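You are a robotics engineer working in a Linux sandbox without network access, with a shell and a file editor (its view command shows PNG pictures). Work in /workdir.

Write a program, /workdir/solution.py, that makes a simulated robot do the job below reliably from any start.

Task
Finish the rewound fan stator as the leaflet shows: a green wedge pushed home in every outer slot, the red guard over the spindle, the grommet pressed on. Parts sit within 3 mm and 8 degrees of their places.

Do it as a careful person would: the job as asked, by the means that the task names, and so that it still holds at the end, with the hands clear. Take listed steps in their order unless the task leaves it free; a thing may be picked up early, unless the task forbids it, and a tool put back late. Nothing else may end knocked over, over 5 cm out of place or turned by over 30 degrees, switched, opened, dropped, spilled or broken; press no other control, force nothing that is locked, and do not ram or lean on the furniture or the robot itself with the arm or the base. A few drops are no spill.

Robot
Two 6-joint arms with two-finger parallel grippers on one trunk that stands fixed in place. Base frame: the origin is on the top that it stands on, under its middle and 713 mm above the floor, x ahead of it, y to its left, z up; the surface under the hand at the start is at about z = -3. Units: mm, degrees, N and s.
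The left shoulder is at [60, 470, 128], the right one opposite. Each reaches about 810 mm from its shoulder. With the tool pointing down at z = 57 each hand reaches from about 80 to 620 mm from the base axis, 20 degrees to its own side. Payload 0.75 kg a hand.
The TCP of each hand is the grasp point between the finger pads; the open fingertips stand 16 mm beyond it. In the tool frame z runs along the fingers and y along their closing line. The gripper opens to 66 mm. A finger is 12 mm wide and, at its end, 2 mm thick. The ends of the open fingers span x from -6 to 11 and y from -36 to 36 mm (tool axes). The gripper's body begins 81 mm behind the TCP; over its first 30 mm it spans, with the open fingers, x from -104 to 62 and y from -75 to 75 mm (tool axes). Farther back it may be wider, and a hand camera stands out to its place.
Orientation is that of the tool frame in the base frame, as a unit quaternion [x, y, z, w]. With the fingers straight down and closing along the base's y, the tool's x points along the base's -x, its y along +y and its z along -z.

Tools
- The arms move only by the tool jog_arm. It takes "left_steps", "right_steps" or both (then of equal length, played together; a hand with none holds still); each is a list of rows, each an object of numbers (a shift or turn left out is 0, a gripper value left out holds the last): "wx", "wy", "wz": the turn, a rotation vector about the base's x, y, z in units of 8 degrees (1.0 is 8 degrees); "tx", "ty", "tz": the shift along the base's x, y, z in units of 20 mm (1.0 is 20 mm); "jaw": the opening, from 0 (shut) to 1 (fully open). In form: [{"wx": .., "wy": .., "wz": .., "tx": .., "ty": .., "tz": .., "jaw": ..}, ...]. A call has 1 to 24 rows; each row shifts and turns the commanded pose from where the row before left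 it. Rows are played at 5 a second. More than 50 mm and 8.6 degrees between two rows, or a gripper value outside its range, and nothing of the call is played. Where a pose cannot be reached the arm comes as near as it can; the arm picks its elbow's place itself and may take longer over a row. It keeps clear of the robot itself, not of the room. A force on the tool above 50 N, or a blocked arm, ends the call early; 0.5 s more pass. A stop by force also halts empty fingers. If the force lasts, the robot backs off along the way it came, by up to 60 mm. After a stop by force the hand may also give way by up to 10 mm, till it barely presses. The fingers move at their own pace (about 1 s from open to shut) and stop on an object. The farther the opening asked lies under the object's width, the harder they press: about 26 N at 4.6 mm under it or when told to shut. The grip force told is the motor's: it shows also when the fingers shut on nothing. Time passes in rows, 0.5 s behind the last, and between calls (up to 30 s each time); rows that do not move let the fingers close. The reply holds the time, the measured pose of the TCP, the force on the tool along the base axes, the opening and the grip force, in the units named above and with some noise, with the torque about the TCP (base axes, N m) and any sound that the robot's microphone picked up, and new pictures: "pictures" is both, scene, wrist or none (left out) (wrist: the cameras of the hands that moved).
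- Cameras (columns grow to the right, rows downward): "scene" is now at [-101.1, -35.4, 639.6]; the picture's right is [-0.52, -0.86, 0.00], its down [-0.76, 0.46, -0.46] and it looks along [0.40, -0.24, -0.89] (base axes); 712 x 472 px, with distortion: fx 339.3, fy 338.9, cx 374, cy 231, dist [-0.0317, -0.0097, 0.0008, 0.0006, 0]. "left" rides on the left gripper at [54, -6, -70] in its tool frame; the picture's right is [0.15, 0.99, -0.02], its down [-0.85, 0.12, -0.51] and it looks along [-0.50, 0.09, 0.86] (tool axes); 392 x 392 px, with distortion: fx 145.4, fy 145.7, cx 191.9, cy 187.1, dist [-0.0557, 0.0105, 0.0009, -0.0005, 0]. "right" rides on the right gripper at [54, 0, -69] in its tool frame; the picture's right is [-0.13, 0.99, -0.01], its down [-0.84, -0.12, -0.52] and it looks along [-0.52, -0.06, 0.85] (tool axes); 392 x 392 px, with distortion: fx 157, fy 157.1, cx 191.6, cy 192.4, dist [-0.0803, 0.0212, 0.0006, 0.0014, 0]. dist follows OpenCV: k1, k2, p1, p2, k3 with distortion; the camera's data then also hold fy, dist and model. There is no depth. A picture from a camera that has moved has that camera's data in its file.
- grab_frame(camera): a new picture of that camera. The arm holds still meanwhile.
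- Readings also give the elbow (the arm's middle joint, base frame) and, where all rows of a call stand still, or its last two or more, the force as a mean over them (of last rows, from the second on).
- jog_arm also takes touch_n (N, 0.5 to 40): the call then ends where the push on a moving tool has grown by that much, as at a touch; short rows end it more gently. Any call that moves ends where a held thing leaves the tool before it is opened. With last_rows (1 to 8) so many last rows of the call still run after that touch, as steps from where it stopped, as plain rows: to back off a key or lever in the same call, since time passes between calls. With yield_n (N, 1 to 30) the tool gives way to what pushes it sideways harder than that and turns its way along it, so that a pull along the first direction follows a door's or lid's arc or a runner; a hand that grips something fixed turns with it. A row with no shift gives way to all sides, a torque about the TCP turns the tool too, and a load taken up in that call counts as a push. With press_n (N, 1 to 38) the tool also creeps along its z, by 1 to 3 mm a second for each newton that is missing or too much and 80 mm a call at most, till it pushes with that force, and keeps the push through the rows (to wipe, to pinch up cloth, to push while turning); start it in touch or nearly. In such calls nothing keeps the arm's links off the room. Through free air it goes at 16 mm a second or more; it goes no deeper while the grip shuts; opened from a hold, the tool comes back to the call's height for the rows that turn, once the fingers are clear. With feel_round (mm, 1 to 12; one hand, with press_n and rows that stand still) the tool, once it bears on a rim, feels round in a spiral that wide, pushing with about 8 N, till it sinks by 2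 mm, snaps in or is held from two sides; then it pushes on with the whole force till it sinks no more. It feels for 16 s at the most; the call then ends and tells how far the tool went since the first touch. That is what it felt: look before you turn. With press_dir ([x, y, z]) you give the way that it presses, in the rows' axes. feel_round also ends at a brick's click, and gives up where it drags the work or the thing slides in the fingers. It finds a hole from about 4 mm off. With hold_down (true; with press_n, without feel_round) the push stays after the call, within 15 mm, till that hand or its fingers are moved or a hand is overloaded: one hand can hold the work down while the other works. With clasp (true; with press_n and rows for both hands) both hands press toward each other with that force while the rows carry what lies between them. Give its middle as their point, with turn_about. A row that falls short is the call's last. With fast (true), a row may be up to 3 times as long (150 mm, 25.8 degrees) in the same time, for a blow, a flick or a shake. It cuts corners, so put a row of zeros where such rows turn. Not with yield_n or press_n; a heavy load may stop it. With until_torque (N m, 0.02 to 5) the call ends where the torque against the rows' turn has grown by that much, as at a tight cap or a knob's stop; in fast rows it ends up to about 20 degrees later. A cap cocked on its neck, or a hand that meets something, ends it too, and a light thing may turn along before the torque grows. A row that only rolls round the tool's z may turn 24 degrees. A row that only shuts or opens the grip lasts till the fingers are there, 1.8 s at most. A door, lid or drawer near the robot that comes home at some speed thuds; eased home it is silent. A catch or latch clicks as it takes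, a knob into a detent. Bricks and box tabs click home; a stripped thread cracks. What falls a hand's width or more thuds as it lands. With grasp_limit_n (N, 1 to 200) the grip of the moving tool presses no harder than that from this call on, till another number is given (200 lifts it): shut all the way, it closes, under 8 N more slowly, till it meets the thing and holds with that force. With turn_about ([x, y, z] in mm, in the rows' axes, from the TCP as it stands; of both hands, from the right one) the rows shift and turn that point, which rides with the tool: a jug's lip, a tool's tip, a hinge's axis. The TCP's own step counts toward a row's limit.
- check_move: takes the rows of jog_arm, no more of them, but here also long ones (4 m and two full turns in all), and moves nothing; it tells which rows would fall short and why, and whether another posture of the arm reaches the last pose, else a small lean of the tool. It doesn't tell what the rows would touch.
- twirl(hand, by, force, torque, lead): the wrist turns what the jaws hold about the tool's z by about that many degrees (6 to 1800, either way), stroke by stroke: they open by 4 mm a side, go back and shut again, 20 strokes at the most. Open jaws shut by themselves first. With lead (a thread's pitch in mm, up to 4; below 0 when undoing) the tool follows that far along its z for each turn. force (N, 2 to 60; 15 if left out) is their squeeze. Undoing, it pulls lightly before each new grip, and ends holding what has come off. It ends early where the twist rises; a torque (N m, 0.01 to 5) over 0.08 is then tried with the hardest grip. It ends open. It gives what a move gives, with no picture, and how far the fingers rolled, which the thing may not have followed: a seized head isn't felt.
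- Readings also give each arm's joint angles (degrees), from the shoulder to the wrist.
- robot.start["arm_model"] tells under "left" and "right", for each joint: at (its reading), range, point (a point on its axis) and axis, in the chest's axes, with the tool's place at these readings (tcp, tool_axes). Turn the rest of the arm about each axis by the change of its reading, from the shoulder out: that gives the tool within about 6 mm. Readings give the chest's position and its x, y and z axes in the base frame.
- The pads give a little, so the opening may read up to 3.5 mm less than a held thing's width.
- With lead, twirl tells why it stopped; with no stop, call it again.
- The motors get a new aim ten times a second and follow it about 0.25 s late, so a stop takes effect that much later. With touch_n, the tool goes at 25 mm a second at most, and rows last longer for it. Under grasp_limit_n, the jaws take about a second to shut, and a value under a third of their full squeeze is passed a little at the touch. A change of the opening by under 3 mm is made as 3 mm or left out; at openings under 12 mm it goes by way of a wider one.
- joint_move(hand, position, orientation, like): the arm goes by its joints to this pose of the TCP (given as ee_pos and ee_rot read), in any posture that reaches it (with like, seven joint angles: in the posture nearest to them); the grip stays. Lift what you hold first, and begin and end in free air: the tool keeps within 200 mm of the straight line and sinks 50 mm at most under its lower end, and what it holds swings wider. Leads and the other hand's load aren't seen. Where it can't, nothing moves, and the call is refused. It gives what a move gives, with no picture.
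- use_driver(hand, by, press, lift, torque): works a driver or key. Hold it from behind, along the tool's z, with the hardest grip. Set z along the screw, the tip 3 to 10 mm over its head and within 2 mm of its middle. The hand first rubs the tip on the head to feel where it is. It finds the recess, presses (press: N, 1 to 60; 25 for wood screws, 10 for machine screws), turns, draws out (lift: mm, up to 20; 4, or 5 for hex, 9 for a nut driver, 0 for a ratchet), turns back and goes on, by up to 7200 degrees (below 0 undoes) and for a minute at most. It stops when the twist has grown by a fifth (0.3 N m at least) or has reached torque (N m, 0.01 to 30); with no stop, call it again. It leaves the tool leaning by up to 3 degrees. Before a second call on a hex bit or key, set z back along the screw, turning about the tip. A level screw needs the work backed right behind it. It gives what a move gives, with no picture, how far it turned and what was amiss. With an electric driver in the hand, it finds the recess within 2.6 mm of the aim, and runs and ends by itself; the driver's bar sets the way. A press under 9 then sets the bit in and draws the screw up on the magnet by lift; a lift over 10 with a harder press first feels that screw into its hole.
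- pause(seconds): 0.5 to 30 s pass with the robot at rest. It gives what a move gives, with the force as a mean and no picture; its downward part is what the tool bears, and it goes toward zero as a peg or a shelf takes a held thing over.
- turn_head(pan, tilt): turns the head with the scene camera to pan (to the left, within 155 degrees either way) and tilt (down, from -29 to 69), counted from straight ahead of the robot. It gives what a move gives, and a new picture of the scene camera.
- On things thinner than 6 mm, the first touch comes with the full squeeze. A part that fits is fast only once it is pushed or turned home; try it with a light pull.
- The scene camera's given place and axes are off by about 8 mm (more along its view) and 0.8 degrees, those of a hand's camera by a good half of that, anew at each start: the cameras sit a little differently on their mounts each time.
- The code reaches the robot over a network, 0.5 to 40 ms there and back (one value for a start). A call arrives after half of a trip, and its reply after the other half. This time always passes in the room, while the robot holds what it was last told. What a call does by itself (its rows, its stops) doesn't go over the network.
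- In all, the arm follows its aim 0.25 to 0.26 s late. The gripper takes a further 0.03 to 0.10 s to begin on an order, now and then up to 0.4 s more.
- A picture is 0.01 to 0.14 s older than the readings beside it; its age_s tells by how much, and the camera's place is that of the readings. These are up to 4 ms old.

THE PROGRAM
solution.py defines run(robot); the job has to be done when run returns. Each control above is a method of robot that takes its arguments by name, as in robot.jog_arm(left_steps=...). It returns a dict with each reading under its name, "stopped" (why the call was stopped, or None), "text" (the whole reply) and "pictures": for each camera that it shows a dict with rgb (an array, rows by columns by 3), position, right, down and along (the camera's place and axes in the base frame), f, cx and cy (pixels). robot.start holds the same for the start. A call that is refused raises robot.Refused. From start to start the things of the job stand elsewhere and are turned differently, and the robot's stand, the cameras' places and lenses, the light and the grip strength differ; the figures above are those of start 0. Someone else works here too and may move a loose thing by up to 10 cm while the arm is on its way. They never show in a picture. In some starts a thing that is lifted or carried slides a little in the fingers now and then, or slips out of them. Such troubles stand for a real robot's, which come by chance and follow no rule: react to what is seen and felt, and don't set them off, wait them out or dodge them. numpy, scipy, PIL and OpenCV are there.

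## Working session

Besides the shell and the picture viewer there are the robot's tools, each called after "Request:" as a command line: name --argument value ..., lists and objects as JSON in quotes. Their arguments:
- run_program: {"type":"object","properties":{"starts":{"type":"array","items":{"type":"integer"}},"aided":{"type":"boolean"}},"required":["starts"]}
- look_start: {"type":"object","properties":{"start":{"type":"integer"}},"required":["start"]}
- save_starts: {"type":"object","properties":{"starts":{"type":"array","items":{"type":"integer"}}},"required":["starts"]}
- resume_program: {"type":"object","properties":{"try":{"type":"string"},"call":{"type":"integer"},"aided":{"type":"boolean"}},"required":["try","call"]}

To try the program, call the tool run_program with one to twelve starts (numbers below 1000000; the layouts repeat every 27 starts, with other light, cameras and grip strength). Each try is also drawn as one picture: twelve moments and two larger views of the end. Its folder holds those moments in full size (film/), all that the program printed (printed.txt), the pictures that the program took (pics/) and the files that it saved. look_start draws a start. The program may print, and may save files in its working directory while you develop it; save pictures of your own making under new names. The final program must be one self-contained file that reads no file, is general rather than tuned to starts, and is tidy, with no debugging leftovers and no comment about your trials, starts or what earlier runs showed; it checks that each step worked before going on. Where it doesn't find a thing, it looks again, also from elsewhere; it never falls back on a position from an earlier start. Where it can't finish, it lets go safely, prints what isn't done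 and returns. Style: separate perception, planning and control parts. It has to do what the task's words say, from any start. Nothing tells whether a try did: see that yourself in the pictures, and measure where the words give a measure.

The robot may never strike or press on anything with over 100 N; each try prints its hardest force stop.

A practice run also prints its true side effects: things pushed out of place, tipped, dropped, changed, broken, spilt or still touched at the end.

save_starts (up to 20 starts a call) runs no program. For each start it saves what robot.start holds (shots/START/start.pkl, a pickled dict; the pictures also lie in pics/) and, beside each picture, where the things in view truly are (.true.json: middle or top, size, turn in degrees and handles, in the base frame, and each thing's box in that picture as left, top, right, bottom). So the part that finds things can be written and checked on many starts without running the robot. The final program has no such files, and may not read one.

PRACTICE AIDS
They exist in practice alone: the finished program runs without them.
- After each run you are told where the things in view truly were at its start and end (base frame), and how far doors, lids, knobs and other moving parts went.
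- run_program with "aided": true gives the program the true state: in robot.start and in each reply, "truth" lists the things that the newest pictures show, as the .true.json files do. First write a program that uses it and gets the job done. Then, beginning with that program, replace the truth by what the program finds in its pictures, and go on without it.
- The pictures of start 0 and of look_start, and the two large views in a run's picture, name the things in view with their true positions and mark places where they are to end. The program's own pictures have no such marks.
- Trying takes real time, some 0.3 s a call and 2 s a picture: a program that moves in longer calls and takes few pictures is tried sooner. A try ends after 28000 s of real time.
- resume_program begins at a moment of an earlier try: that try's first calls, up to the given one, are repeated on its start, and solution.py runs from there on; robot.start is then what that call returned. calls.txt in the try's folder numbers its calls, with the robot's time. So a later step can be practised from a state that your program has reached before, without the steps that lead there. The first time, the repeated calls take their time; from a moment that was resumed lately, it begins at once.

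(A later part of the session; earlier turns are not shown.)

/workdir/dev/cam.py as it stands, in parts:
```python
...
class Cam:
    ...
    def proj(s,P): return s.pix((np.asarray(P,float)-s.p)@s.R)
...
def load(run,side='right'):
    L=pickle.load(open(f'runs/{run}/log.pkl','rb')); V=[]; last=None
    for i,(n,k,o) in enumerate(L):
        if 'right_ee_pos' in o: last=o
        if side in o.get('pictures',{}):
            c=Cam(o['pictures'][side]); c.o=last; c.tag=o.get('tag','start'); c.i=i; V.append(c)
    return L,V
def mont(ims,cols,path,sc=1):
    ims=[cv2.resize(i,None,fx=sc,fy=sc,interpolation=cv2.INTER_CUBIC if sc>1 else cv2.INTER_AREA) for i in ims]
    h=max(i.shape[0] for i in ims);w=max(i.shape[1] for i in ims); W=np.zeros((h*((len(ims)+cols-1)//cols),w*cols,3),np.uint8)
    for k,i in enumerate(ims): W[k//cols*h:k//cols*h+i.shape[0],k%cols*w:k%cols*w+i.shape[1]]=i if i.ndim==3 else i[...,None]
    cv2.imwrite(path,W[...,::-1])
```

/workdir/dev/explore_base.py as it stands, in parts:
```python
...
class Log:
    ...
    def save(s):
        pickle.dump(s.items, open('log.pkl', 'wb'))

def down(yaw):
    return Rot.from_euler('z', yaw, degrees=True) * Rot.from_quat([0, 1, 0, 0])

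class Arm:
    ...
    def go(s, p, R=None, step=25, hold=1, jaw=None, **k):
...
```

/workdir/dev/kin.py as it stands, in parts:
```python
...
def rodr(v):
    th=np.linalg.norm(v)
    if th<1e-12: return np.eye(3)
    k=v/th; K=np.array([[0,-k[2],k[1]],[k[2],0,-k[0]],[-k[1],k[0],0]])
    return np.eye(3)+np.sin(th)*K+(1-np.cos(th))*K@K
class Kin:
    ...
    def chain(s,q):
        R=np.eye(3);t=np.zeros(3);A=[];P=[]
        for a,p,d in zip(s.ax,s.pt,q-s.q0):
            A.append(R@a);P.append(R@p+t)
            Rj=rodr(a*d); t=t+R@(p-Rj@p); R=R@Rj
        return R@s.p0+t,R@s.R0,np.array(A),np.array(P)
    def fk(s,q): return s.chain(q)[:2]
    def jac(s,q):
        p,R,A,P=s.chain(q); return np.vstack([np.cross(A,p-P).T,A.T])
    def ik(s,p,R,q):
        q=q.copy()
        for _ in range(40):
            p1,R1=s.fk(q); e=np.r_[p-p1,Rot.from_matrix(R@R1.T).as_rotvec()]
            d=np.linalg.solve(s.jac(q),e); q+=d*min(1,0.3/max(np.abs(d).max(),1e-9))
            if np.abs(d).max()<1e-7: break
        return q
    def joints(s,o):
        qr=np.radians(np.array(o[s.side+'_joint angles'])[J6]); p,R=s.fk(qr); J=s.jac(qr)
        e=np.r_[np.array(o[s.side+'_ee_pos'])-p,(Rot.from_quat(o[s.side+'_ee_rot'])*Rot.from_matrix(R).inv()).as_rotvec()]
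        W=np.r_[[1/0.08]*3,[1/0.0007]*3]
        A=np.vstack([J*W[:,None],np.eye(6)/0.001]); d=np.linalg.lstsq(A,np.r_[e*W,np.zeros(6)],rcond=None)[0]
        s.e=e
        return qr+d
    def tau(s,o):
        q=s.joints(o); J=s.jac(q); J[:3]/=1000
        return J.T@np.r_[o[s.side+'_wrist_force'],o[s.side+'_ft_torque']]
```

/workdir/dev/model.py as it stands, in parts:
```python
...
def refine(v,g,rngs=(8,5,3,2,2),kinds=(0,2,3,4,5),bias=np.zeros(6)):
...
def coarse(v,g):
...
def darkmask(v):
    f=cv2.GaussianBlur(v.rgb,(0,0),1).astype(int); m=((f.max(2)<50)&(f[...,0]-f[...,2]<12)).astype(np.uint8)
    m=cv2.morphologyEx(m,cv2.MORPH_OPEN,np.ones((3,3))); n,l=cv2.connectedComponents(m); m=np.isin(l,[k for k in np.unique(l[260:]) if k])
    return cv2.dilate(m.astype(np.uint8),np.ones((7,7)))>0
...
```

```bash
cd /workdir; cat > dev/a3.py <<'E'
import sys; sys.path.insert(0,'dev')
from cam import *; from model import *; from kin import *
from scipy.optimize import least_squares
np.set_printoptions(precision=2,suppress=True,linewidth=200)
def grav(K,q):
    p,R,A,P=K.chain(q); 
    ms=[(0.8,(P[1]+P[2])/2,1),(0.75,(P[2]+P[4])/2,2),(1.0,P[4]+R[:,2]*90,5)]
    return np.array([sum(np.cross(c-P[j],[0,0,-9.81*m])@A[j] for m,c,l in ms if l>=j) for j in range(6)])/1000
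def pred(x,v,K):
    q=v.q+np.radians(x[:6])+np.radians(x[18:24])*v.tau+np.radians(x[24:30])*v.sg
    p,R=K.fk(q); pc=p+R@(v.cp+x[6:9]); Rc=R@rodr(np.radians(x[9:12]))@v.cR
    B=rodr(np.radians([x[16],x[17],0]))@Rot.from_euler('z',-82+x[15],degrees=True).as_matrix(); b=np.array([290,-169,6.])+x[12:15]
    return (pc-b)@B,B.T@Rc
def err(x,v,K):
    p,R=pred(x,v,K); return np.r_[(p-v.p)@v.R,Rot.from_matrix(v.R.T@R).as_rotvec()]
def fit(H,K,sig,x=None):
    for v in H:
        C=np.linalg.inv(v.H)*0.2**2+np.diag([0.1**2]*3+[0.001**2]*3); v.W=np.linalg.cholesky(np.linalg.inv(C)).T
    f=lambda x:np.concatenate([v.W@err(x,v,K) for v in H]+[x/sig])
    s=least_squares(f,np.zeros(30) if x is None else x,x_scale=sig,loss='soft_l1',f_scale=3,max_nfev=30); return s.x
def tiperr(x,v,K):
    p,R=pred(x,v,K); t=np.array([0,0,100.]); return np.r_[v.p+v.R@t-p-R@t,np.degrees(Rot.from_matrix(v.R@R.T).as_rotvec())]
if __name__=='__main__':
  for run in ['006_start0','006_start27']:
    V,H,g,bias=pickle.load(open(f'dev/{run}.pkl','rb')); K=Kin(V[0].o); L=pickle.load(open(f'runs/{run}/log.pkl','rb'))
    for v in V:
        v.q=K.joints(v.o); v.tau=grav(K,v.q); p,R=K.fk(v.q); v.cp=(v.p0-p)@R; v.cR=R.T@v.R0
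        v.sg=np.sign(v.q-K.joints(L[v.i-1][2])) if v.i else np.zeros(6)
    print('cam in tool',np.mean([v.cp for v in V],0),np.std([v.cp for v in V],0))
    for name,sg,sb in(('offs',1e-4,1e-4),('grav',1,1e-4),('grav+back',1,.5)):
        sig=np.array([3]*6+[4]*3+[.5]*3+[.5]*3+[.5,.01,.01]+[sg]*6+[sb]*6)
        x=fit(H,K,sig); E=np.array([tiperr(x,v,K) for v in H]); print(name,x[:6],x[6:12],x[12:18],x[18:24],x[24:],'\n   rms',E.std(0))
    for v in V[1:]:
        v.p,v.R=pred(x,v,K); refine(v,g,(5,3,2,2),bias=bias)
    H=[v for v in V[1:] if v.rms<0.25 and len(v.m[0])>60]; print(len(H))
    x=fit(H,K,sig,x); E=np.array([tiperr(x,v,K) for v in H]); print(name,x[:6],x[6:12],x[12:18],x[18:24],x[24:],'\n   rms',E.std(0))
    pickle.dump((V,H,g,bias,x),open(f'dev/{run}b.pkl','wb'))
E
time python3 dev/a3.py
```

```text
cam in tool [ 53.01  -0.22 -69.26] [0.16 0.15 0.16]
offs [-0.11  0.26 -0.2   0.13  0.25  1.08] [-6.56 -0.1   1.01  0.35 -0.64  0.04] [ 0.04  0.15 -0.64 -0.36  0.01  0.01] [-0.  0. -0. -0. -0. -0.] [-0. -0.  0. -0.  0. -0.] 
   rms [3.85 0.25 0.26 0.08 0.2  0.06]
grav [-0.11  0.12 -0.22  0.13  0.24  1.07] [-6.58 -0.11  0.75  0.35 -0.63  0.04] [-0.15 -0.1  -0.32 -0.36  0.01  0.01] [ 0.    0.01  0.02 -0.09 -0.18 -0.01] [-0. -0.  0. -0. -0. -0.] 
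   rms [3.85 0.24 0.26 0.07 0.2  0.06]
grav+back [-0.11  0.21 -0.28  0.14  0.21  1.09] [-6.59 -0.11  0.4   0.36 -0.63  0.03] [ 0.04  0.15 -0.21 -0.38  0.01  0.01] [-0.    0.01  0.03 -0.16 -0.26 -0.01] [-0.02  0.    0.01 -0.02  0.01 -0.03] 
   rms [3.83 0.26 0.25 0.07 0.2  0.05]
81
grav+back [-0.17  0.09  0.95  0.18  0.41  1.23] [-6.65 -0.38  0.27  0.32 -0.65 -0.03] [-0.39 -0.38  1.21 -0.49  0.03  0.08] [ 0.    0.01 -0.3  -0.08  0.09 -0.  ] [-0.01  0.    0.   -0.01 -0.   -0.02] 
   rms [0.2  0.23 0.26 0.11 0.08 0.06]
cam in tool [ 53.34   5.67 -69.96] [0.15 0.15 0.15]
offs [-0.08  0.18 -0.25  0.04  0.46  0.96] [-4.55 -1.29 -0.88 -0.56 -0.36  0.04] [-0.33 -0.35  0.14 -0.31  0.01  0.01] [ 0. -0.  0. -0. -0.  0.] [-0. -0.  0.  0. -0. -0.] 
   rms [5.05 0.23 0.9  0.12 0.4  0.14]
grav [-0.08  0.37 -0.35  0.04  0.38  0.93] [-4.54 -1.25 -1.65 -0.55 -0.36  0.05] [-0.    0.07  0.42 -0.29  0.01  0.01] [ 0.   -0.02  0.02 -0.36 -0.27  0.02] [-0. -0.  0. -0. -0. -0.] 
   rms [5.05 0.22 0.91 0.11 0.4  0.14]
grav+back [-0.08  0.51 -0.46  0.05  0.29  0.95] [-4.53 -1.23 -2.23 -0.54 -0.36  0.04] [ 0.3   0.48  0.48 -0.31  0.01  0.02] [ 0.   -0.02  0.04 -0.48 -0.48  0.01] [-0.03 -0.01  0.01 -0.03 -0.01 -0.04] 
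   rms [5.01 0.22 0.92 0.11 0.4  0.15]
80
grav+back [-0.19  0.37  0.3   0.14  0.41  1.  ] [-4.62 -1.53 -1.48 -0.6  -0.35  0.06] [-0.11 -0.01  0.3  -0.47  0.03  0.12] [-0.   -0.01 -0.16 -0.2  -0.03  0.02] [-0.01 -0.    0.    0.    0.   -0.01] 
   rms [0.25 0.24 0.28 0.1  0.07 0.07]
real	0m25.813s
user	0m27.193s
sys	0m0.683s
```

```bash
cd /workdir; cat > dev/a4.py <<'E'
import sys; sys.path.insert(0,'dev')
from cam import *; from model import *
V,H,g,bias,x=pickle.load(open('dev/006_start0b.pkl','rb'))
for r in (2,2): ba(H,g,['bw','rx','ry','rl','rw','rh','zf','R','hr','hd','ha','top','ti'],r,(0,2,3,4,5),bias)
S=544/510; print({k:round(float(v/S),2) for k,v in g.items()})
pickle.dump((V,H,g,bias,x),open('dev/006_start0c.pkl','wb'))
def ortho(v,X):
    u=v.proj(X).astype(np.float32); return cv2.remap(v.rgb,u[...,0],u[...,1],cv2.INTER_CUBIC).astype(float),1-cv2.remap(v.mask.astype(np.float32),u[...,0],u[...,1],cv2.INTER_LINEAR,borderValue=1)
a=np.arange(-65,65,1/6.)*S; xx,yy=np.meshgrid(a,-a); X=np.stack([xx,yy,0*xx+g['zf']],-1); A=0;Wt=0
for v in H:
    im,m=ortho(v,X); d=v.p-X; w=m*np.exp(-(np.hypot(d[...,0],d[...,1])/d[...,2]/0.15)**2)/d[...,2]**4*1e8; A=A+im*w[...,None];Wt=Wt+w
im1=np.clip(A/Wt[...,None],0,255).astype(np.uint8)
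a=np.arange(-13,13,1/30.); tt,rr=np.meshgrid(a,54-a); A=0;Wt=0
for k in range(12):
    an=np.radians(15+30*k); X=np.stack([(rr*np.cos(an)+tt*np.sin(an))*S,(rr*np.sin(an)-tt*np.cos(an))*S,0*rr+g['zf']],-1)
    for v in H:
        d=v.p-X[390,390]; w=np.exp(-(np.hypot(d[0],d[1])/d[2]/0.15)**2)/d[2]**6*1e12
        if w<1e-2: continue
        im,m=ortho(v,X); A=A+im*(w*m)[...,None];Wt=Wt+w*m
im2=(255*(np.clip(A/Wt[...,None],0,255)/255)**0.6).astype(np.uint8)
for r in range(44,66,2): cv2.putText(im2,f'-{r}',(0,int((54+13-r)*30)+4),0,0.5,(0,255,0))
for t in range(-12,13,2): cv2.line(im2,((t+13)*30,0),((t+13)*30,15+15*(t==0)),(0,255,0))
mont([im1,im2],2,'dev/m.png')
E
python3 dev/a4.py
```

```text
{'bw': 72.53, 'rx': 138.89, 'ry': 21.35, 'rl': 45.44, 'rw': 10.41, 'rh': 12.61, 'zf': 49.85, 'R': 63.8, 'hr': 19.89, 'hd': 4.41, 'ha': 12.03, 'top': 103.35, 'ti': 4.7} [0.24 0.34] [(0, 4608, 0.07), (2, 4167, 0.08), (3, 4307, 0.08), (4, 1180, 0.1), (5, 793, 0.11)]
{'bw': 72.54, 'rx': 138.87, 'ry': 21.35, 'rl': 45.43, 'rw': 10.4, 'rh': 12.65, 'zf': 49.9, 'R': 63.79, 'hr': 19.89, 'hd': 4.43, 'ha': 12.03, 'top': 103.4, 'ti': 4.72} [0.25 0.35] [(0, 4641, 0.07), (2, 4166, 0.08), (3, 4295, 0.08), (4, 1180, 0.1), (5, 795, 0.12)]
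{'bl': 255.0, 'bw': 68.01, 'bt': 7.97, 'rx': 130.19, 'ry': 20.02, 'rl': 42.59, 'rw': 9.75, 'rh': 11.86, 'zf': 46.78, 'R': 59.8, 'hr': 18.65, 'hd': 4.15, 'ha': 11.27, 'sr': 22.5, 'sd': 1.22, 'sa': 0.0, 'top': 96.94, 'tr': 7.03, 'ti': 4.42}
```

View /workdir/dev/m.png

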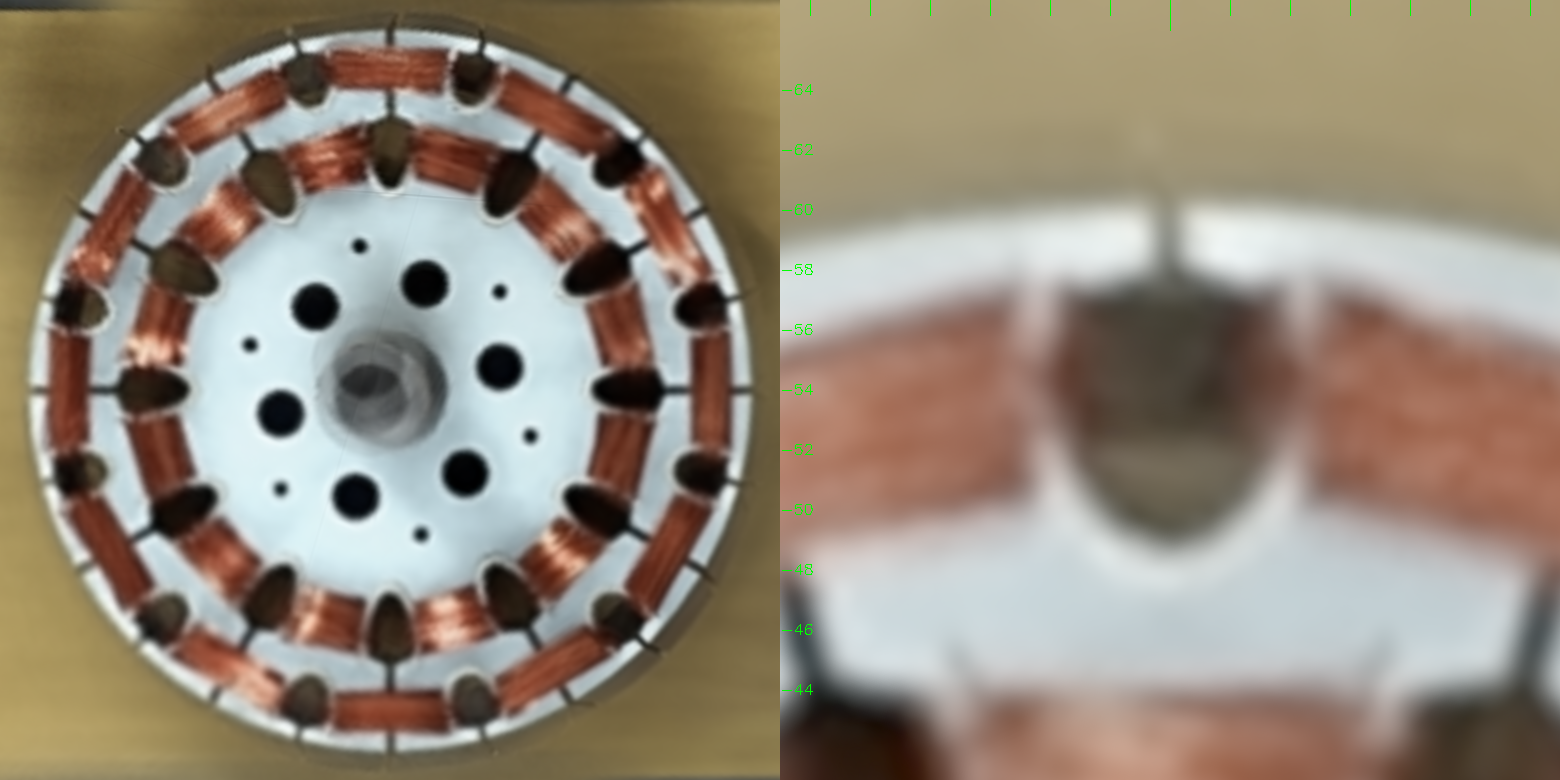

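```bash
cd /workdir; cat > dev/a5.py <<'E'
import pickle,sys; sys.path.insert(0,'dev')
from kin import *
np.set_printoptions(precision=2,suppress=True,linewidth=200)
L=pickle.load(open('runs/005_start0/log.pkl','rb'))
K=Kin(L[0][2]); E=[];W=[];T=[]
for i,(n,k,o) in enumerate(L):
    if 'cmd' in o and o['tag'][0] in 'jx':
        q=K.joints(o); qc=K.ik(o['cmd'][0],Rot.from_quat(o['cmd'][1]).as_matrix(),q)
        E.append(np.r_[np.degrees(qc-q),1]); W.append(np.r_[o['right_wrist_force'],o['right_ft_torque']]); T.append(K.tau(o))
E=np.array(E);W=np.array(W);T=np.array(T)
C=np.linalg.lstsq(E,W,rcond=None)[0]; print(C.T,(E@C-W).std(0))
J=K.jac(q); J[:3]/=1000
print(np.linalg.inv(J.T)); print(np.linalg.pinv(J[:3].T)); print(np.linalg.inv(J[:3,:3].T))
E
python3 dev/a5.py
```

```text
[[ 3.12 -1.23  4.23  2.42  1.46 -0.21  1.33]
 [-2.32 -4.52 14.26  4.9   4.16  1.36  2.94]
 [-0.48  3.12  7.09  1.75 -0.41  0.33  0.72]
 [ 0.13  0.01 -0.27 -0.33  0.55 -0.16  0.22]
 [-0.07  0.    0.08 -0.04 -0.15 -0.03 -0.03]
 [ 0.07  0.   -0.    0.12  0.01  0.06 -0.02]] [0.78 2.13 0.97 0.16 0.05 0.03]
[[-2.76  0.73 -0.98 -0.05  0.22 -2.74]
 [ 0.71  2.83 -3.78  0.02  0.97  0.69]
 [-0.   -1.64 -1.63  0.02  3.27 -0.04]
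 [-0.14 -0.57  0.75  0.27 -1.15 -0.27]
 [-0.55  0.14 -0.2   1.09  0.29 -1.09]
 [ 0.01 -0.01  0.01 -0.02 -0.01 -0.98]]
[[-2.22  0.37 -0.5  -1.13 -0.5  -0.  ]
 [ 0.57  1.39 -1.9   0.28 -1.93 -0.  ]
 [ 0.   -2.68 -0.25 -0.    1.17  0.  ]]
[[-2.79  0.62 -0.83]
 [ 0.72  2.35 -3.15]
 [ 0.   -3.26  0.51]]
```

```bash
cd /workdir; cat dev/explore_base.py dev/kin.py > solution.py; cat >> solution.py <<'E'

def run(robot):
    r = Log(robot)
    rng=np.random.default_rng(1)
    try:
        a = Arm(r); K = Kin(robot.start)
        T={t['name']:t for t in robot.start['truth']}
        st=T['rewound fan stator']; c=np.array(st['centre']); c[2]=st['foot_top_z'][0]-8; y0=st['yaw']+90
        B=Rot.from_euler('z',st['yaw'],degrees=True)
        W=lambda x,y,z:c+B.apply([x,y,z])
        r.tag='jm'
        p=a.p.copy(); o=r.joint_move(hand='right',position=p.tolist(),orientation=down(0).as_quat().tolist()); a.R=down(0); o['cmd']=(p,a.R.as_quat())
        r.tag='survey'
        for x,y,z,yaw,tilt in [(0,10,215,0,0),(30,0,175,90,0),(140,20,170,20,0),(150,15,105,0,0),(185,30,110,35,10),(150,-10,115,-25,-10),(140,0,175,0,None),(-120,20,175,120,0),(-150,15,175,0,None),(-150,15,105,0,0),(-175,30,115,45,-10),(-150,35,115,-25,10),(-150,0,175,0,None),(0,50,175,0,0)]:
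            a.go(W(x,y,z),down(y0+yaw)*Rot.from_euler('y',tilt or 0,degrees=True),hold=2,pictures='wrist' if tilt is not None else 'none')
        r.tag='fingers'
        for jaw in [0.5,0.18]:
            a.go(a.p,jaw=jaw,hold=4,pictures='wrist')
        lag=np.radians([0.17, 1.05, 0.28, 0.2, 0.35, 0.15])
        for place in [W(0,-30,170),W(170,-60,170),W(-150,-60,170)]:
            r.tag='go'
            o=a.go(place,down(40)); q0=K.joints(o)
            for i in range(30):
                r.tag='rand'
                q=K.joints(o); d=np.radians(rng.normal(size=6)*rng.choice([0.15,0.4,1.0]))+0.4*(q0-q)
                p,R=K.fk(q+d+np.sign(d)*lag); o=a.go(p,Rot.from_matrix(R),hold=i%2*2)
                if i%5==0:
                    r.tag='still'; o=a.go(p,hold=0)
    finally:
        r.save()
E
```

```text
(no output)
```

Request:
run_program --starts '[1,2,4,7,9,17]' --aided true

```text
start 1: the program ran to its end; ended at 147 s after 128 calls; force stops 0; side effects: none; picture: runs/007_start1/film.png
truly, at the start (base frame, mm): red guard disc middle [152.0, 83.0, 11.0], turned 162.0 degrees; black rubber grommet middle [229.0, -363.0, 10.0], turned 61.0 degrees; green slot wedge middle [194.0, -227.0, 19.0], turned -130.0 degrees; green slot wedge middle [182.0, -262.0, 19.0], turned -85.0 degrees; green slot wedge middle [185.0, -294.0, 19.0], turned 95.0 degrees; green slot wedge middle [234.0, -222.0, 19.0], turned 111.0 degrees; green slot wedge middle [203.0, -265.0, 19.0], turned 89.0 degrees; green slot wedge middle [248.0, -279.0, 19.0], turned 85.0 degrees; stator leaflet middle [395.0, -106.0, 126.0], turned -85.0 degrees; rewound fan stator middle [192.0, -128.0, 56.0], turned -85.0 degrees; wedging board middle [192.0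, -128.0, 14.0], turned -85.0 degrees; ball bearing middle [646.0, 208.0, 59.0], turned -85.0 degrees; part wound stator middle [646.0, 206.0, 54.0], turned -85.0 degrees
truly, at the end (base frame, mm): red guard disc middle [152.0, 83.0, 11.0], turned 162.0 degrees; black rubber grommet middle [229.0, -363.0, 10.0], turned 61.0 degrees; green slot wedge middle [161.0, -57.0, 19.0], turned 93.0 degrees; green slot wedge middle [158.0, 35.0, 19.0], turned -79.0 degrees; green slot wedge middle [182.0, -262.0, 19.0], turned -85.0 degrees; green slot wedge middle [185.0, -294.0, 19.0], turned 95.0 degrees; green slot wedge middle [234.0, -222.0, 19.0], turned 111.0 degrees; green slot wedge middle [203.0, -265.0, 19.0], turned 89.0 degrees; green slot wedge middle [248.0, -279.0, 19.0], turned 85.0 degrees; rewound fan stator middle [192.0, -128.0, 56.0], turned -85.0 degrees; wedging board middle [192.0, -128.0, 14.0], turned -85.0 degrees; stator leaflet middle [395.0, -106.0, 126.0], turned -85.0 degrees; ball bearing middle [646.0, 208.0, 59.0], turned -85.0 degrees; part wound stator middle [646.0, 206.0, 54.0], turned -85.0 degrees

start 2: the program ran to its end; ended at 147 s after 128 calls; force stops 1, the hardest at 50 N; side effects: none; picture: runs/007_start2/film.png
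truly, at the start (base frame, mm): red guard disc middle [291.0, 150.0, 12.0], turned -152.0 degrees; black rubber grommet middle [332.0, -332.0, 11.0], turned -81.0 degrees; green slot wedge middle [265.0, -15.0, 20.0], turned 99.0 degrees; green slot wedge middle [260.0, 18.0, 20.0], turned 105.0 degrees; green slot wedge middle [249.0, 67.0, 20.0], turned -56.0 degrees; green slot wedge middle [307.0, -24.0, 20.0], turned -116.0 degrees; green slot wedge middle [301.0, 25.0, 20.0], turned 99.0 degrees; green slot wedge middle [299.0, 76.0, 20.0], turned 96.0 degrees; green slot wedge middle [286.0, -235.0, 20.0], turned 116.0 degrees; green slot wedge middle [324.0, -243.0, 20.0], turned -89.0 degrees; green slot wedge middle [322.0, -274.0, 20.0], turned -48.0 degrees; green slot wedge middle [339.0, -211.0, 20.0], turned 99.0 degrees; green slot wedge middle [344.0, -244.0, 20.0], turned -73.0 degrees; rewound fan stator middle [302.0, -113.0, 58.0], turned -81.0 degrees; wedging board middle [302.0, -113.0, 15.0], turned -81.0 degrees; stator leaflet middle [503.0, -76.0, 128.0], turned -81.0 degrees
truly, at the end (base frame, mm): red guard disc middle [291.0, 150.0, 12.0], turned -152.0 degrees; black rubber grommet middle [332.0, -332.0, 11.0], turned -81.0 degrees; green slot wedge middle [265.0, -15.0, 20.0], turned 99.0 degrees; green slot wedge middle [260.0, 18.0, 20.0], turned 105.0 degrees; green slot wedge middle [307.0, -24.0, 20.0], turned -116.0 degrees; green slot wedge middle [286.0, -235.0, 20.0], turned 116.0 degrees; green slot wedge middle [324.0, -243.0, 20.0], turned -89.0 degrees; green slot wedge middle [322.0, -274.0, 20.0], turned -48.0 degrees; green slot wedge middle [339.0, -211.0, 20.0], turned 99.0 degrees; green slot wedge middle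 [344.0, -244.0, 20.0], turned -73.0 degrees; green slot wedge middle [355.0, -289.0, 20.0], turned -88.0 degrees; stator leaflet middle [501.0, -66.0, 128.0], turned -83.0 degrees; rewound fan stator middle [302.0, -113.0, 58.0], turned -81.0 degrees; wedging board middle [302.0, -113.0, 15.0], turned -81.0 degrees; work cloth middle [621.0, 164.0, -4.0], its own corners [[281.0, 513.0, -2.0], [457.0, -284.0, -4.0], [919.0, -148.0, -4.0], [796.0, 578.0, -3.0]], 100% lying open; ball bearing middle [730.0, 257.0, 67.0], turned -81.0 degrees

start 4: the program ran to its end; ended at 143 s after 128 calls; force stops 0; side effects: none; picture: runs/007_start4/film.png
truly, at the start (base frame, mm): red guard disc middle [322.0, 30.0, 10.0], turned 60.0 degrees; black rubber grommet middle [212.0, -416.0, 9.0], turned -132.0 degrees; green slot wedge middle [264.0, -85.0, 18.0], turned 78.0 degrees; green slot wedge middle [266.0, -52.0, 18.0], turned 92.0 degrees; green slot wedge middle [309.0, -55.0, 18.0], turned 86.0 degrees; green slot wedge middle [311.0, -22.0, 18.0], turned 86.0 degrees; green slot wedge middle [249.0, -293.0, 18.0], turned -103.0 degrees; green slot wedge middle [229.0, -336.0, 18.0], turned -115.0 degrees; green slot wedge middle [275.0, -294.0, 18.0], turned -125.0 degrees; rewound fan stator middle [278.0, -190.0, 56.0], turned -94.0 degrees; stator leaflet middle [481.0, -200.0, 122.0], turned -94.0 degrees; wedging board middle [278.0, -190.0, 13.0], turned -94.0 degrees
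truly, at the end (base frame, mm): red guard disc middle [322.0, 30.0, 10.0], turned 60.0 degrees; black rubber grommet middle [212.0, -416.0, 9.0], turned -132.0 degrees; green slot wedge middle [308.0, -108.0, 18.0], turned 53.0 degrees; green slot wedge middle [309.0, -55.0, 18.0], turned 86.0 degrees; green slot wedge middle [249.0, -293.0, 18.0], turned -103.0 degrees; green slot wedge middle [275.0, -294.0, 18.0], turned -125.0 degrees; rewound fan stator middle [278.0, -190.0, 56.0], turned -94.0 degrees; wedging board middle [278.0, -190.0, 13.0], turned -94.0 degrees; stator leaflet middle [481.0, -200.0, 122.0], turned -94.0 degrees; work cloth middle [651.0, 6.0, -6.0], its own corners [[400.0, 423.0, -5.0], [390.0, -392.0, -6.0], [871.0, -366.0, -7.0], [915.0, 369.0, -5.0]], 100% lying open

start 7: the program ran to its end; ended at 147 s after 128 calls; force stops 0; side effects: none; picture: runs/007_start7/film.png
truly, at the start (base frame, mm): red guard disc middle [290.0, 93.0, 13.0], turned -77.0 degrees; black rubber grommet middle [303.0, -362.0, 12.0], turned -52.0 degrees; green slot wedge middle [325.0, 1.0, 21.0], turned -78.0 degrees; green slot wedge middle [316.0, 43.0, 21.0], turned 86.0 degrees; green slot wedge middle [268.0, -255.0, 21.0], turned 95.0 degrees; green slot wedge middle [339.0, -234.0, 21.0], turned -59.0 degrees; green slot wedge middle [317.0, -329.0, 21.0], turned 102.0 degrees; rewound fan stator middle [297.0, -140.0, 58.0], turned -87.0 degrees; wedging board middle [297.0, -140.0, 16.0], turned -87.0 degrees; stator leaflet middle [485.0, -169.0, 124.0], turned -85.0 degrees
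truly, at the end (base frame, mm): red guard disc middle [290.0, 93.0, 13.0], turned -77.0 degrees; black rubber grommet middle [303.0, -362.0, 12.0], turned -52.0 degrees; green slot wedge middle [279.0, -55.0, 21.0], turned -102.0 degrees; green slot wedge middle [270.0, -6.0, 21.0], turned 93.0 degrees; green slot wedge middle [326.0, -28.0, 21.0], turned -89.0 degrees; green slot wedge middle [325.0, 1.0, 21.0], turned -78.0 degrees; green slot wedge middle [316.0, 43.0, 21.0], turned 86.0 degrees; green slot wedge middle [268.0, -255.0, 21.0], turned 95.0 degrees; green slot wedge middle [339.0, -234.0, 21.0], turned -59.0 degrees; green slot wedge middle [317.0, -329.0, 21.0], turned 102.0 degrees; rewound fan stator middle [297.0, -140.0, 58.0], turned -87.0 degrees; wedging board middle [297.0, -140.0, 16.0], turned -87.0 degrees; stator leaflet middle [485.0, -169.0, 124.0], turned -85.0 degrees

start 9: the program ran to its end; ended at 146 s after 128 calls; force stops 0; side effects: none; picture: runs/007_start9/film.png
truly, at the start (base frame, mm): red guard disc middle [269.0, 131.0, 13.0], turned -119.0 degrees; black rubber grommet middle [216.0, -342.0, 12.0], turned -166.0 degrees; green slot wedge middle [244.0, 60.0, 21.0], turned 81.0 degrees; green slot wedge middle [179.0, -223.0, 21.0], turned -74.0 degrees; green slot wedge middle [200.0, -265.0, 21.0], turned -98.0 degrees; green slot wedge middle [223.0, -302.0, 21.0], turned 81.0 degrees; green slot wedge middle [229.0, -216.0, 21.0], turned 92.0 degrees; green slot wedge middle [228.0, -257.0, 21.0], turned -81.0 degrees; green slot wedge middle [265.0, -288.0, 21.0], turned 110.0 degrees; stator leaflet middle [425.0, -122.0, 127.0], turned -90.0 degrees; rewound fan stator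 middle [221.0, -127.0, 59.0], turned -90.0 degrees; wedging board middle [221.0, -127.0, 16.0], turned -90.0 degrees; emery paper middle [669.0, -157.0, -2.0], its own corners [[697.0, -110.0, -3.0], [620.0, -181.0, -1.0], [641.0, -204.0, 0.0], [719.0, -133.0, -3.0]], 100% lying open; red side cutters handle middle [640.0, -115.0, 5.0], turned to -0.0 degrees (shut 0.0, open 38.0); red side cutters middle [632.0, -90.0, 5.0], turned 45.0 degrees; orange side cutters handle middle [719.0, -182.0, 4.0], turned to 0.0 degrees (shut 0.0, open 38.0)
truly, at the end (base frame, mm): red guard disc middle [269.0, 131.0, 13.0], turned -119.0 degrees; black rubber grommet middle [216.0, -342.0, 12.0], turned -166.0 degrees; green slot wedge middle [185.0, -24.0, 21.0], turned -99.0 degrees; green slot wedge middle [181.0, 4.0, 21.0], turned 105.0 degrees; green slot wedge middle [200.0, 43.0, 21.0], turned 84.0 degrees; green slot wedge middle [234.0, -38.0, 21.0], turned 102.0 degrees; green slot wedge middle [244.0, 60.0, 21.0], turned 81.0 degrees; green slot wedge middle [179.0, -223.0, 21.0], turned -74.0 degrees; green slot wedge middle [200.0, -265.0, 21.0], turned -98.0 degrees; green slot wedge middle [223.0, -302.0, 21.0], turned 81.0 degrees; green slot wedge middle [229.0, -216.0, 21.0], turned 92.0 degrees; green slot wedge middle [228.0, -257.0, 21.0], turned -81.0 degrees; green slot wedge middle [265.0, -288.0, 21.0], turned 110.0 degrees; rewound fan stator middle [221.0, -127.0, 59.0], turned -90.0 degrees; wedging board middle [221.0, -127.0, 16.0], turned -90.0 degrees; stator leaflet middle [425.0, -122.0, 127.0], turned -90.0 degrees
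truly, parts that move: red side cutters handle turns from 0 (shut) to 38 (open) degrees: -0 at the start, -0 to -0 on the way, -0 at the end; orange side cutters handle turns from 0 (shut) to 38 (open) degrees: 0 at the start, 0 to 0 on the way, 0 at the end

start 17: the program ran to its end; ended at 155 s after 128 calls; force stops 0; side effects: none; picture: runs/007_start17/film.png
truly, at the start (base frame, mm): red guard disc middle [164.0, 144.0, 9.0], turned 2.0 degrees; black rubber grommet middle [261.0, -306.0, 8.0], turned 33.0 degrees; green slot wedge middle [208.0, -15.0, 17.0], turned -64.0 degrees; green slot wedge middle [197.0, 41.0, 17.0], turned -78.0 degrees; green slot wedge middle [192.0, 88.0, 17.0], turned 101.0 degrees; green slot wedge middle [256.0, 31.0, 17.0], turned 98.0 degrees; green slot wedge middle [237.0, 50.0, 17.0], turned -73.0 degrees; green slot wedge middle [221.0, 105.0, 17.0], turned -62.0 degrees; green slot wedge middle [248.0, -189.0, 17.0], turned -77.0 degrees; green slot wedge middle [237.0, -220.0, 17.0], turned -57.0 degrees; green slot wedge middle [257.0, -271.0, 17.0], turned -90.0 degrees; green slot wedge middle [268.0, -187.0, 17.0], turned -72.0 degrees; green slot wedge middle [295.0, -212.0, 17.0], turned -84.0 degrees; green slot wedge middle [291.0, -259.0, 17.0], turned -44.0 degrees; stator leaflet middle [444.0, -37.0, 122.0], turned -78.0 degrees; rewound fan stator middle [246.0, -85.0, 54.0], turned -78.0 degrees
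truly, at the end (base frame, mm): red guard disc middle [164.0, 144.0, 9.0], turned 2.0 degrees; green slot wedge middle [208.0, -15.0, 17.0], turned -64.0 degrees; green slot wedge middle [197.0, 41.0, 17.0], turned -78.0 degrees; green slot wedge middle [192.0, 88.0, 17.0], turned 101.0 degrees; green slot wedge middle [256.0, 31.0, 17.0], turned 98.0 degrees; green slot wedge middle [237.0, 50.0, 17.0], turned -73.0 degrees; green slot wedge middle [221.0, 105.0, 17.0], turned -62.0 degrees; green slot wedge middle [248.0, -189.0, 17.0], turned -77.0 degrees; green slot wedge middle [237.0, -220.0, 17.0], turned -57.0 degrees; green slot wedge middle [268.0, -187.0, 17.0], turned -72.0 degrees; green slot wedge middle [295.0, -212.0, 17.0], turned -84.0 degrees; green slot wedge middle [291.0, -259.0, 17.0], turned -44.0 degrees; stator leaflet middle [444.0, -37.0, 122.0], turned -78.0 degrees; rewound fan stator middle [246.0, -85.0, 54.0], turned -78.0 degrees; wedging board middle [246.0, -85.0, 12.0], turned -78.0 degrees; work cloth middle [548.0, 210.0, -7.0], its own corners [[188.0, 538.0, -5.0], [411.0, -247.0, -7.0], [864.0, -83.0, -7.0], [697.0, 634.0, -6.0]], 100% lying open
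```

```bash
cd /workdir; cat > dev/a5.py <<'E'
import pickle,sys; sys.path.insert(0,'dev')
from kin import *
from a3 import grav
np.set_printoptions(precision=2,suppress=True,linewidth=200)
for s in [1,2,4,7,9,17]:
    L=pickle.load(open(f'runs/007_start{s}/log.pkl','rb')); K=Kin(L[0][2]); print('start',s)
    D=[];place=-1;S=[]
    for i,(n,k,o) in enumerate(L):
        if o['stopped']: print(i,o['tag'],o['stopped'],o['right_ee_pos'],o['left_ee_pos'],o['cmd'][0])
        if o.get('tag')=='go': place+=1
        if 'cmd' in o:
            q=K.joints(o); qc=K.ik(o['cmd'][0],Rot.from_quat(o['cmd'][1]).as_matrix(),q); dq=np.degrees(q-K.joints(L[i-1][2]))
            if o['tag']=='jm': print(' jm',o['time_s'],np.degrees(qc-q),dq)
            if o['tag']=='rand': D.append(np.r_[place,dq,np.degrees(qc-q),grav(K,q),len(k['right_steps'])])
            if o['tag']=='still': S.append(np.linalg.norm(np.array(o['right_ee_pos'])-L[i-1][2]['right_ee_pos']))
    if s==2: continue
    D=np.array(D); print(' still',np.array(S))
    for pl in range(3):
        d=D[D[:,0]==pl]; P=[d[d[:,1+j]>0.1,7+j] for j in range(6)]; M=[d[d[:,1+j]<-0.1,7+j] for j in range(6)]
        p=np.array([np.median(a) for a in P]); m=np.array([np.median(a) for a in M])
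        print('  tau',d[:,14:16].mean(0),'mid',(p+m)/2,'half',(p-m)/2,'sd',np.array([np.r_[a-np.median(a),b-np.median(b)].std() for a,b in zip(P,M)]))
E
python3 dev/a5.py
```

```text
start 1
 jm 0.8 [-0.1  -0.38  0.07  0.12 -0.07 -0.08] [-0.04  0.07  0.19  0.06 -0.36 -0.02]
 still [0.5  0.   0.81 0.   0.2  0.   0.41 0.   0.33 0.   0.46 0.   1.01 0.   1.42 0.   0.   0.  ]
  tau [5.43 3.87] mid [-0.07 -0.69 -0.49  0.    0.03 -0.13] half [0.15 0.87 0.36 0.1  0.26 0.05] sd [0.09 0.1  0.17 0.12 0.13 0.14]
  tau [1.8  3.97] mid [-0.27 -0.14 -0.51  0.04 -0.16 -0.37] half [0.05 0.57 0.55 0.15 0.2  0.05] sd [0.2  0.12 0.1  0.15 0.11 0.23]
  tau [8.23 3.97] mid [-0.16 -1.37 -0.38  0.09 -0.12 -0.2 ] half [0.13 1.   0.35 0.1  0.14 0.14] sd [0.06 0.7  0.28 0.12 0.2  0.14]
start 2
 jm 0.8 [ 0.05 -0.46  0.05 -0.04 -0.27  0.13] [-0.03  0.    0.53  0.01 -0.51 -0.1 ]
9 survey stopped in row 15 (right hand): the force on the tool passed its limit at 50 N (the readings are from after the stop) (hand on the other arm); the commanded pose is now the measured one [370.7, -70.1, 177.2] [357.5, 105.0, 253.3] [302.98   8.65 179.  ]
start 4
 jm 0.8 [ 0.07 -0.39  0.01 -0.11 -0.17  0.16] [-0.04  0.01  0.33  0.06 -0.38 -0.02]
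 still [0.73 0.   0.22 0.   0.88 0.   0.61 0.   0.22 0.1  0.77 0.   0.45 0.1  0.1  0.   1.17 0.28]
  tau [5.23 3.84] mid [ 0.09 -1.03 -0.25 -0.02 -0.    0.  ] half [0.15 0.95 0.36 0.12 0.25 0.09] sd [0.07 0.5  0.1  0.09 0.16 0.15]
  tau [1.83 3.97] mid [ 0.24 -0.55 -0.36 -0.11  0.09  0.1 ] half [0.06 0.71 0.5  0.13 0.17 0.16] sd [0.12 0.11 0.12 0.12 0.1  0.17]
  tau [7.77 3.96] mid [ 0.13 -1.5  -0.1  -0.14  0.06  0.04] half [0.12 1.18 0.33 0.12 0.18 0.17] sd [0.08 0.08 0.17 0.12 0.16 0.13]
start 7
 jm 0.8 [-0.07 -0.53  0.15  0.06 -0.32 -0.03] [ 0.01 -0.01  0.44  0.05 -0.54  0.01]
 still [1.44 0.   0.3  0.   0.5  0.1  0.73 0.   0.99 0.   0.36 0.   0.44 0.1  0.17 0.   0.   0.  ]
  tau [6.32 3.89] mid [ 0.02 -1.34  0.11  0.08 -0.11 -0.08] half [0.19 0.94 0.41 0.11 0.24 0.14] sd [0.09 0.11 0.16 0.11 0.15 0.11]
  tau [3.12 3.93] mid [-0.08 -0.79 -0.1   0.12  0.03 -0.22] half [0.17 0.7  0.48 0.14 0.27 0.14] sd [0.12 0.17 0.26 0.1  0.12 0.16]
  tau [8.63 3.97] mid [ 0.02 -1.59 -0.14  0.18  0.04 -0.08] half [0.18 1.03 0.25 0.15 0.24 0.16] sd [0.05 0.13 0.21 0.13 0.27 0.13]
start 9
 jm 0.8 [ 0.01 -0.46  0.32 -0.03 -0.47  0.12] [ 0.02  0.04  0.2  -0.03 -0.23  0.01]
 still [1.32 0.1  0.33 0.   0.58 0.   1.68 0.   0.22 0.14 0.91 0.   0.57 0.   0.1  0.1  0.1  0.1 ]
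  tau [5.86 3.86] mid [ 0.01 -1.33 -0.18 -0.07 -0.03 -0.04] half [0.13 1.11 0.38 0.11 0.26 0.11] sd [0.09 0.08 0.11 0.12 0.16 0.13]
  tau [2.21 3.95] mid [-0.11 -0.73 -0.37 -0.04  0.11 -0.21] half [0.13 0.75 0.5  0.11 0.22 0.09] sd [0.15 0.15 0.2  0.11 0.18 0.16]
  tau [8.64 3.98] mid [ 0.06 -2.11  0.22 -0.02 -0.17 -0.05] half [0.13 1.24 0.29 0.14 0.16 0.12] sd [0.09 0.15 0.26 0.12 0.2  0.14]
start 17
 jm 0.8 [ 0.03 -0.25 -0.2   0.04  0.01  0.05] [-0.02 -0.06  0.56 -0.07 -0.52  0.05]
13 survey stopped in row 11 (right hand): the arm was blocked (hand on the other arm); the commanded pose is now the measured one [222.1, 74.6, 114.2] [340.0, 81.6, 242.4] [249.05  69.   116.  ]
 still [0.41 0.   0.   0.   0.46 0.   0.91 0.   0.57 0.   0.51 0.3  0.   0.   0.28 0.   5.52 0.54]
  tau [6.59 3.96] mid [-2.96   nan  3.28 -1.31 -4.23 46.52] half [0.14  nan 0.27 0.07 0.22 0.02] sd [0.2  0.83 0.88 0.38 0.74 0.22]
  tau [3.17 3.94] mid [-5.43 -0.77  1.87 -0.91 -3.93 44.18] half [0.11 0.79 0.4  0.03 0.46 0.12] sd [0.47 0.77 0.68 0.43 0.41 0.5 ]
  tau [9.23 3.71] mid [-1.8  -5.74 11.83 -0.19 -7.25 42.17] half [ 0.02 -0.6  -1.44  0.13 -0.64  0.09] sd [0.12 1.6  3.19 0.77 1.71 1.6 ]
numpy/_core/fromnumeric.py:3860: RuntimeWarning: Mean of empty slice.
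  return _methods._mean(a, axis=axis, dtype=dtype,
numpy/_core/_methods.py:144: RuntimeWarning: invalid value encountered in scalar divide
  ret = ret.dtype.type(ret / rcount)
```

```bash
cd /workdir; cat > dev/a5.py <<'E'
import pickle,sys; sys.path.insert(0,'dev')
from kin import *
from a3 import grav
from scipy.optimize import least_squares
np.set_printoptions(precision=3,suppress=True,linewidth=200)
for s in [1,4,7,9]:
    L=pickle.load(open(f'runs/007_start{s}/log.pkl','rb')); K=Kin(L[0][2]); print('start',s)
    o=L[1][2]; dp=np.array(o['right_ee_pos'])-o['cmd'][0]; dR=Rot.from_quat(o['cmd'][1]).inv()*Rot.from_quat(o['right_ee_rot'])
    if s==1: print(o['text'][:100].split('time_s')[0], [k for k in o if k not in L[3][2]])
    for hyp in (0,1):
      D=[]
      for i,(n,k,o) in enumerate(L):
        if o.get('tag') in('rand','survey') and len(k['right_steps'])>=3 and 'cmd' in o:
            q=K.joints(o); qc=K.ik(o['cmd'][0]+hyp*dp,(Rot.from_quat(o['cmd'][1])*(dR if hyp else Rot.identity())).as_matrix(),q); dq=np.degrees(q-K.joints(L[i-1][2]))
            D.append(np.r_[o['tag']=='rand',dq,np.degrees(qc-q),grav(K,q)])
      D=np.array(D); out=[]
      for j in range(6):
        d=D[(abs(D[:,1+j])>0.15)&(D[:,0]==1)]; sg=np.sign(d[:,1+j]); t=d[:,13+j]
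        A=np.c_[sg,np.ones(len(d)),t,sg*abs(t)] if j==1 else np.c_[sg,np.ones(len(d))]
        r=least_squares(lambda x:A@x-d[:,7+j],np.zeros(A.shape[1]),loss='soft_l1',f_scale=.05); out.append(f'{r.x} {np.median(abs(r.fun))*1.48:.2f}/{r.fun.std():.2f}')
      print(hyp,' '.join(out))
E
python3 dev/a5.py
cat > dev/a6.py <<'E'
import sys; sys.path.insert(0,'dev')
from cam import *; from model import *; from kin import *
import a3
np.set_printoptions(precision=2,suppress=True,linewidth=200)
N=dict(bl=255.,bw=68.,bt=8.,rx=130.,ry=20.,rl=43.,rw=10.,rh=12.,zf=46.6,R=60.,hr=18.65,hd=4.,top=96.3,ti=4.3)
for s in [1,4,7,9,17]:
    L,V=load(f'007_start{s}'); K=Kin(L[0][2]); T={t['name']:t for n,k,o in L[:12][::-1] for t in o.get('truth',[])}; st=T['rewound fan stator']; S=T['wedging board']['size'][0]/510
    g={k:v*S for k,v in N.items()}; g['ha']=12.; bias=np.zeros(6)+.3
    B=Rot.from_euler('z',st['yaw'],degrees=True).as_matrix(); b=np.r_[st['centre'][:2],st['foot_top_z'][0]-8]
    V=V[1:14] if s!=17 else V[1:8]
    for v in V:
        v.p0,v.R0=v.p,v.R; v.p=(v.p-b)@B; v.R=B.T@v.R; v.mask=darkmask(v); coarse(v,g); refine(v,g,kinds=(0,2),bias=bias); refine(v,g,(4,3,2),bias=bias)
        v.q=K.joints(v.o); v.tau=a3.grav(K,v.q); p,R=K.fk(v.q); v.cp=(v.p0-p)@R; v.cR=R.T@v.R0; v.sg=np.zeros(6)
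    H=[v for v in V if v.rms<0.3 and len(v.m[0])>80]; print('start',s,len(H),len(V),S,v.cp)
    ba(H,g,['rx','zf','hr','ha','top'],2,(0,2,3,4,5),bias)
    def pred(x,v,K):
        q=v.q+np.radians(x[:6])+np.radians(x[18:24])*v.tau
        p,R=K.fk(q); pc=p+R@(v.cp+x[6:9]); Rc=R@rodr(np.radians(x[9:12]))@v.cR
        B2=Rot.from_euler('z',x[15],degrees=True).as_matrix()@B
        return (pc-b-x[12:15])@B2,B2.T@Rc
    a3.pred=pred
    sig=np.array([3]*6+[4]*3+[.5]*3+[.5]*3+[.5,.01,.01]+[.1]*6+[1e-3]*6)
    x=a3.fit(H,K,sig); E=np.array([a3.tiperr(x,v,K) for v in H]); print(x[:6],x[6:12],x[12:16],x[18:24],'\n   rms',E.std(0))
E
python3 dev/a6.py
```

```text
start 1
 []
0 [ 0.095 -0.14 ] 0.11/0.14 [ 0.402  0.209 -0.172  0.091] 0.11/0.11 [ 0.348 -0.424] 0.20/0.25 [0.119 0.055] 0.12/0.13 [ 0.177 -0.068] 0.16/0.17 [ 0.06  -0.201] 0.19/0.18
1 [ 0.094 -0.265] 0.12/0.14 [ 0.404  0.696 -0.181  0.093] 0.08/0.10 [ 0.475 -0.736] 0.19/0.28 [0.119 0.062] 0.17/0.16 [0.205 0.208] 0.29/0.28 [ 0.06  -0.323] 0.18/0.18
start 4
0 [0.109 0.133] 0.10/0.11 [ 0.478 -0.34  -0.155  0.084] 0.10/0.10 [ 0.333 -0.217] 0.15/0.15 [ 0.099 -0.067] 0.12/0.10 [0.177 0.037] 0.18/0.17 [0.133 0.053] 0.13/0.13
1 [0.13  0.009] 0.15/0.14 [ 0.479  0.263 -0.174  0.086] 0.11/0.10 [ 0.399 -0.39 ] 0.12/0.16 [0.075 0.091] 0.14/0.15 [0.131 0.248] 0.26/0.22 [ 0.135 -0.197] 0.14/0.15
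start 7
0 [ 0.152 -0.009] 0.08/0.10 [ 0.202 -0.576 -0.12   0.098] 0.10/0.17 [ 0.39  -0.006] 0.24/0.22 [0.099 0.13 ] 0.08/0.10 [ 0.154 -0.068] 0.17/0.16 [ 0.162 -0.149] 0.13/0.14
1 [0.22  0.236] 0.15/0.16 [-0.027 -0.352 -0.049  0.133] 0.13/0.19 [ 0.762 -0.596] 0.26/0.52 [ 0.062 -0.306] 0.17/0.16 [0.15  0.291] 0.38/0.34 [0.161 0.135] 0.26/0.26
start 9
0 [ 0.085 -0.008] 0.12/0.12 [ 0.523 -0.358 -0.169  0.105] 0.10/0.07 [0.222 0.004] 0.27/0.29 [ 0.098 -0.03 ] 0.11/0.10 [ 0.283 -0.013] 0.15/0.20 [ 0.128 -0.118] 0.18/0.15
1 [ 0.083 -0.145] 0.12/0.13 [ 0.538  0.172 -0.179  0.101] 0.07/0.06 [ 0.318 -0.424] 0.23/0.22 [0.085 0.141] 0.09/0.12 [0.193 0.38 ] 0.24/0.21 [ 0.112 -0.373] 0.18/0.16
start 1 13 13 1.0176470588235293 [ 52.66  -0.98 -69.42]
{'rx': 132.56, 'zf': 47.65, 'hr': 18.98, 'ha': 11.97, 'top': 98.71} [0.33 0.24] [(0, 725, 0.08), (2, 953, 0.1), (3, 439, 0.1), (4, 97, 0.08), (5, 60, 0.12)]
[-1.22 -0.26  0.84  1.39  1.55  1.15] [-11.65  -2.88   7.25   0.12  -0.28   0.06] [-0.49 -0.87  0.01 -1.31] [-0.   -0.01 -0.25  0.06 -0.06 -0.  ] 
   rms [0.32 0.34 0.21 0.07 0.09 0.07]
start 4 13 13 1.0588235294117647 [ 51.49  -1.35 -65.25]
{'rx': 137.75, 'zf': 49.8, 'hr': 19.74, 'ha': 11.97, 'top': 102.9} [0.36 0.31] [(0, 944, 0.1), (2, 885, 0.1), (3, 610, 0.12), (4, 133, 0.09), (5, 95, 0.11)]
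[ 1.18  0.25 -0.33 -2.17 -0.22 -2.27] [ 2.13 -2.07 -1.42  0.25 -0.11 -0.02] [-0.02 -0.13 -0.34  0.38] [ 0.    0.   -0.01 -0.08  0.02 -0.  ] 
   rms [0.27 0.19 0.21 0.07 0.05 0.05]
start 7 13 13 1.0392156862745099 [ 55.33   5.4  -69.74]
{'rx': 135.37, 'zf': 48.53, 'hr': 19.39, 'ha': 11.91, 'top': 100.76} [0.35 0.26] [(0, 849, 0.1), (2, 815, 0.11), (3, 531, 0.1), (4, 132, 0.1), (5, 78, 0.15)]
[-0.1  -0.63  1.8   3.38 -2.53 -5.03] [ 2.59 -2.61 -2.32 -0.39 -0.56 -0.1 ] [1.73 5.17 0.23 0.7 ] [ 0.    0.02 -0.37  0.03 -0.05  0.  ] 
   rms [0.26 0.19 0.23 0.08 0.1  0.08]
start 9 10 13 1.0549019607843138 [ 46.86   6.26 -65.94]
{'rx': 137.36, 'zf': 49.8, 'hr': 19.68, 'ha': 12.0, 'top': 102.54} [0.45 0.39] [(0, 434, 0.09), (2, 568, 0.11), (3, 349, 0.09), (4, 65, 0.09), (5, 64, 0.11)]
[ 0.87  0.22  0.84 -3.78  0.51 -1.97] [-2.28  3.91  0.02  0.01 -0.44 -0.12] [-0.82 -4.29 -0.57 -0.31] [ 0.    0.   -0.15 -0.05 -0.02 -0.  ] 
   rms [0.19 0.2  0.21 0.1  0.06 0.08]
start 17 7 7 1.0294117647058822 [ 55.64   5.53 -69.38]
{'rx': 134.08, 'zf': 48.77, 'hr': 19.22, 'ha': 12.14, 'top': 100.35} [0.49 0.34] [(0, 457, 0.09), (2, 416, 0.11), (3, 260, 0.11), (4, 100, 0.11), (5, 40, 0.14)]
[ 0.95  0.04  0.64 -1.98 -0.72  0.08] [ 0.76 -3.44  0.92  0.15 -0.6   0.05] [-0.28 -0.92 -0.34  0.73] [ 0.   -0.   -0.15 -0.02 -0.02 -0.  ] 
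   rms [0.16 0.1  0.08 0.07 0.07 0.05]
```

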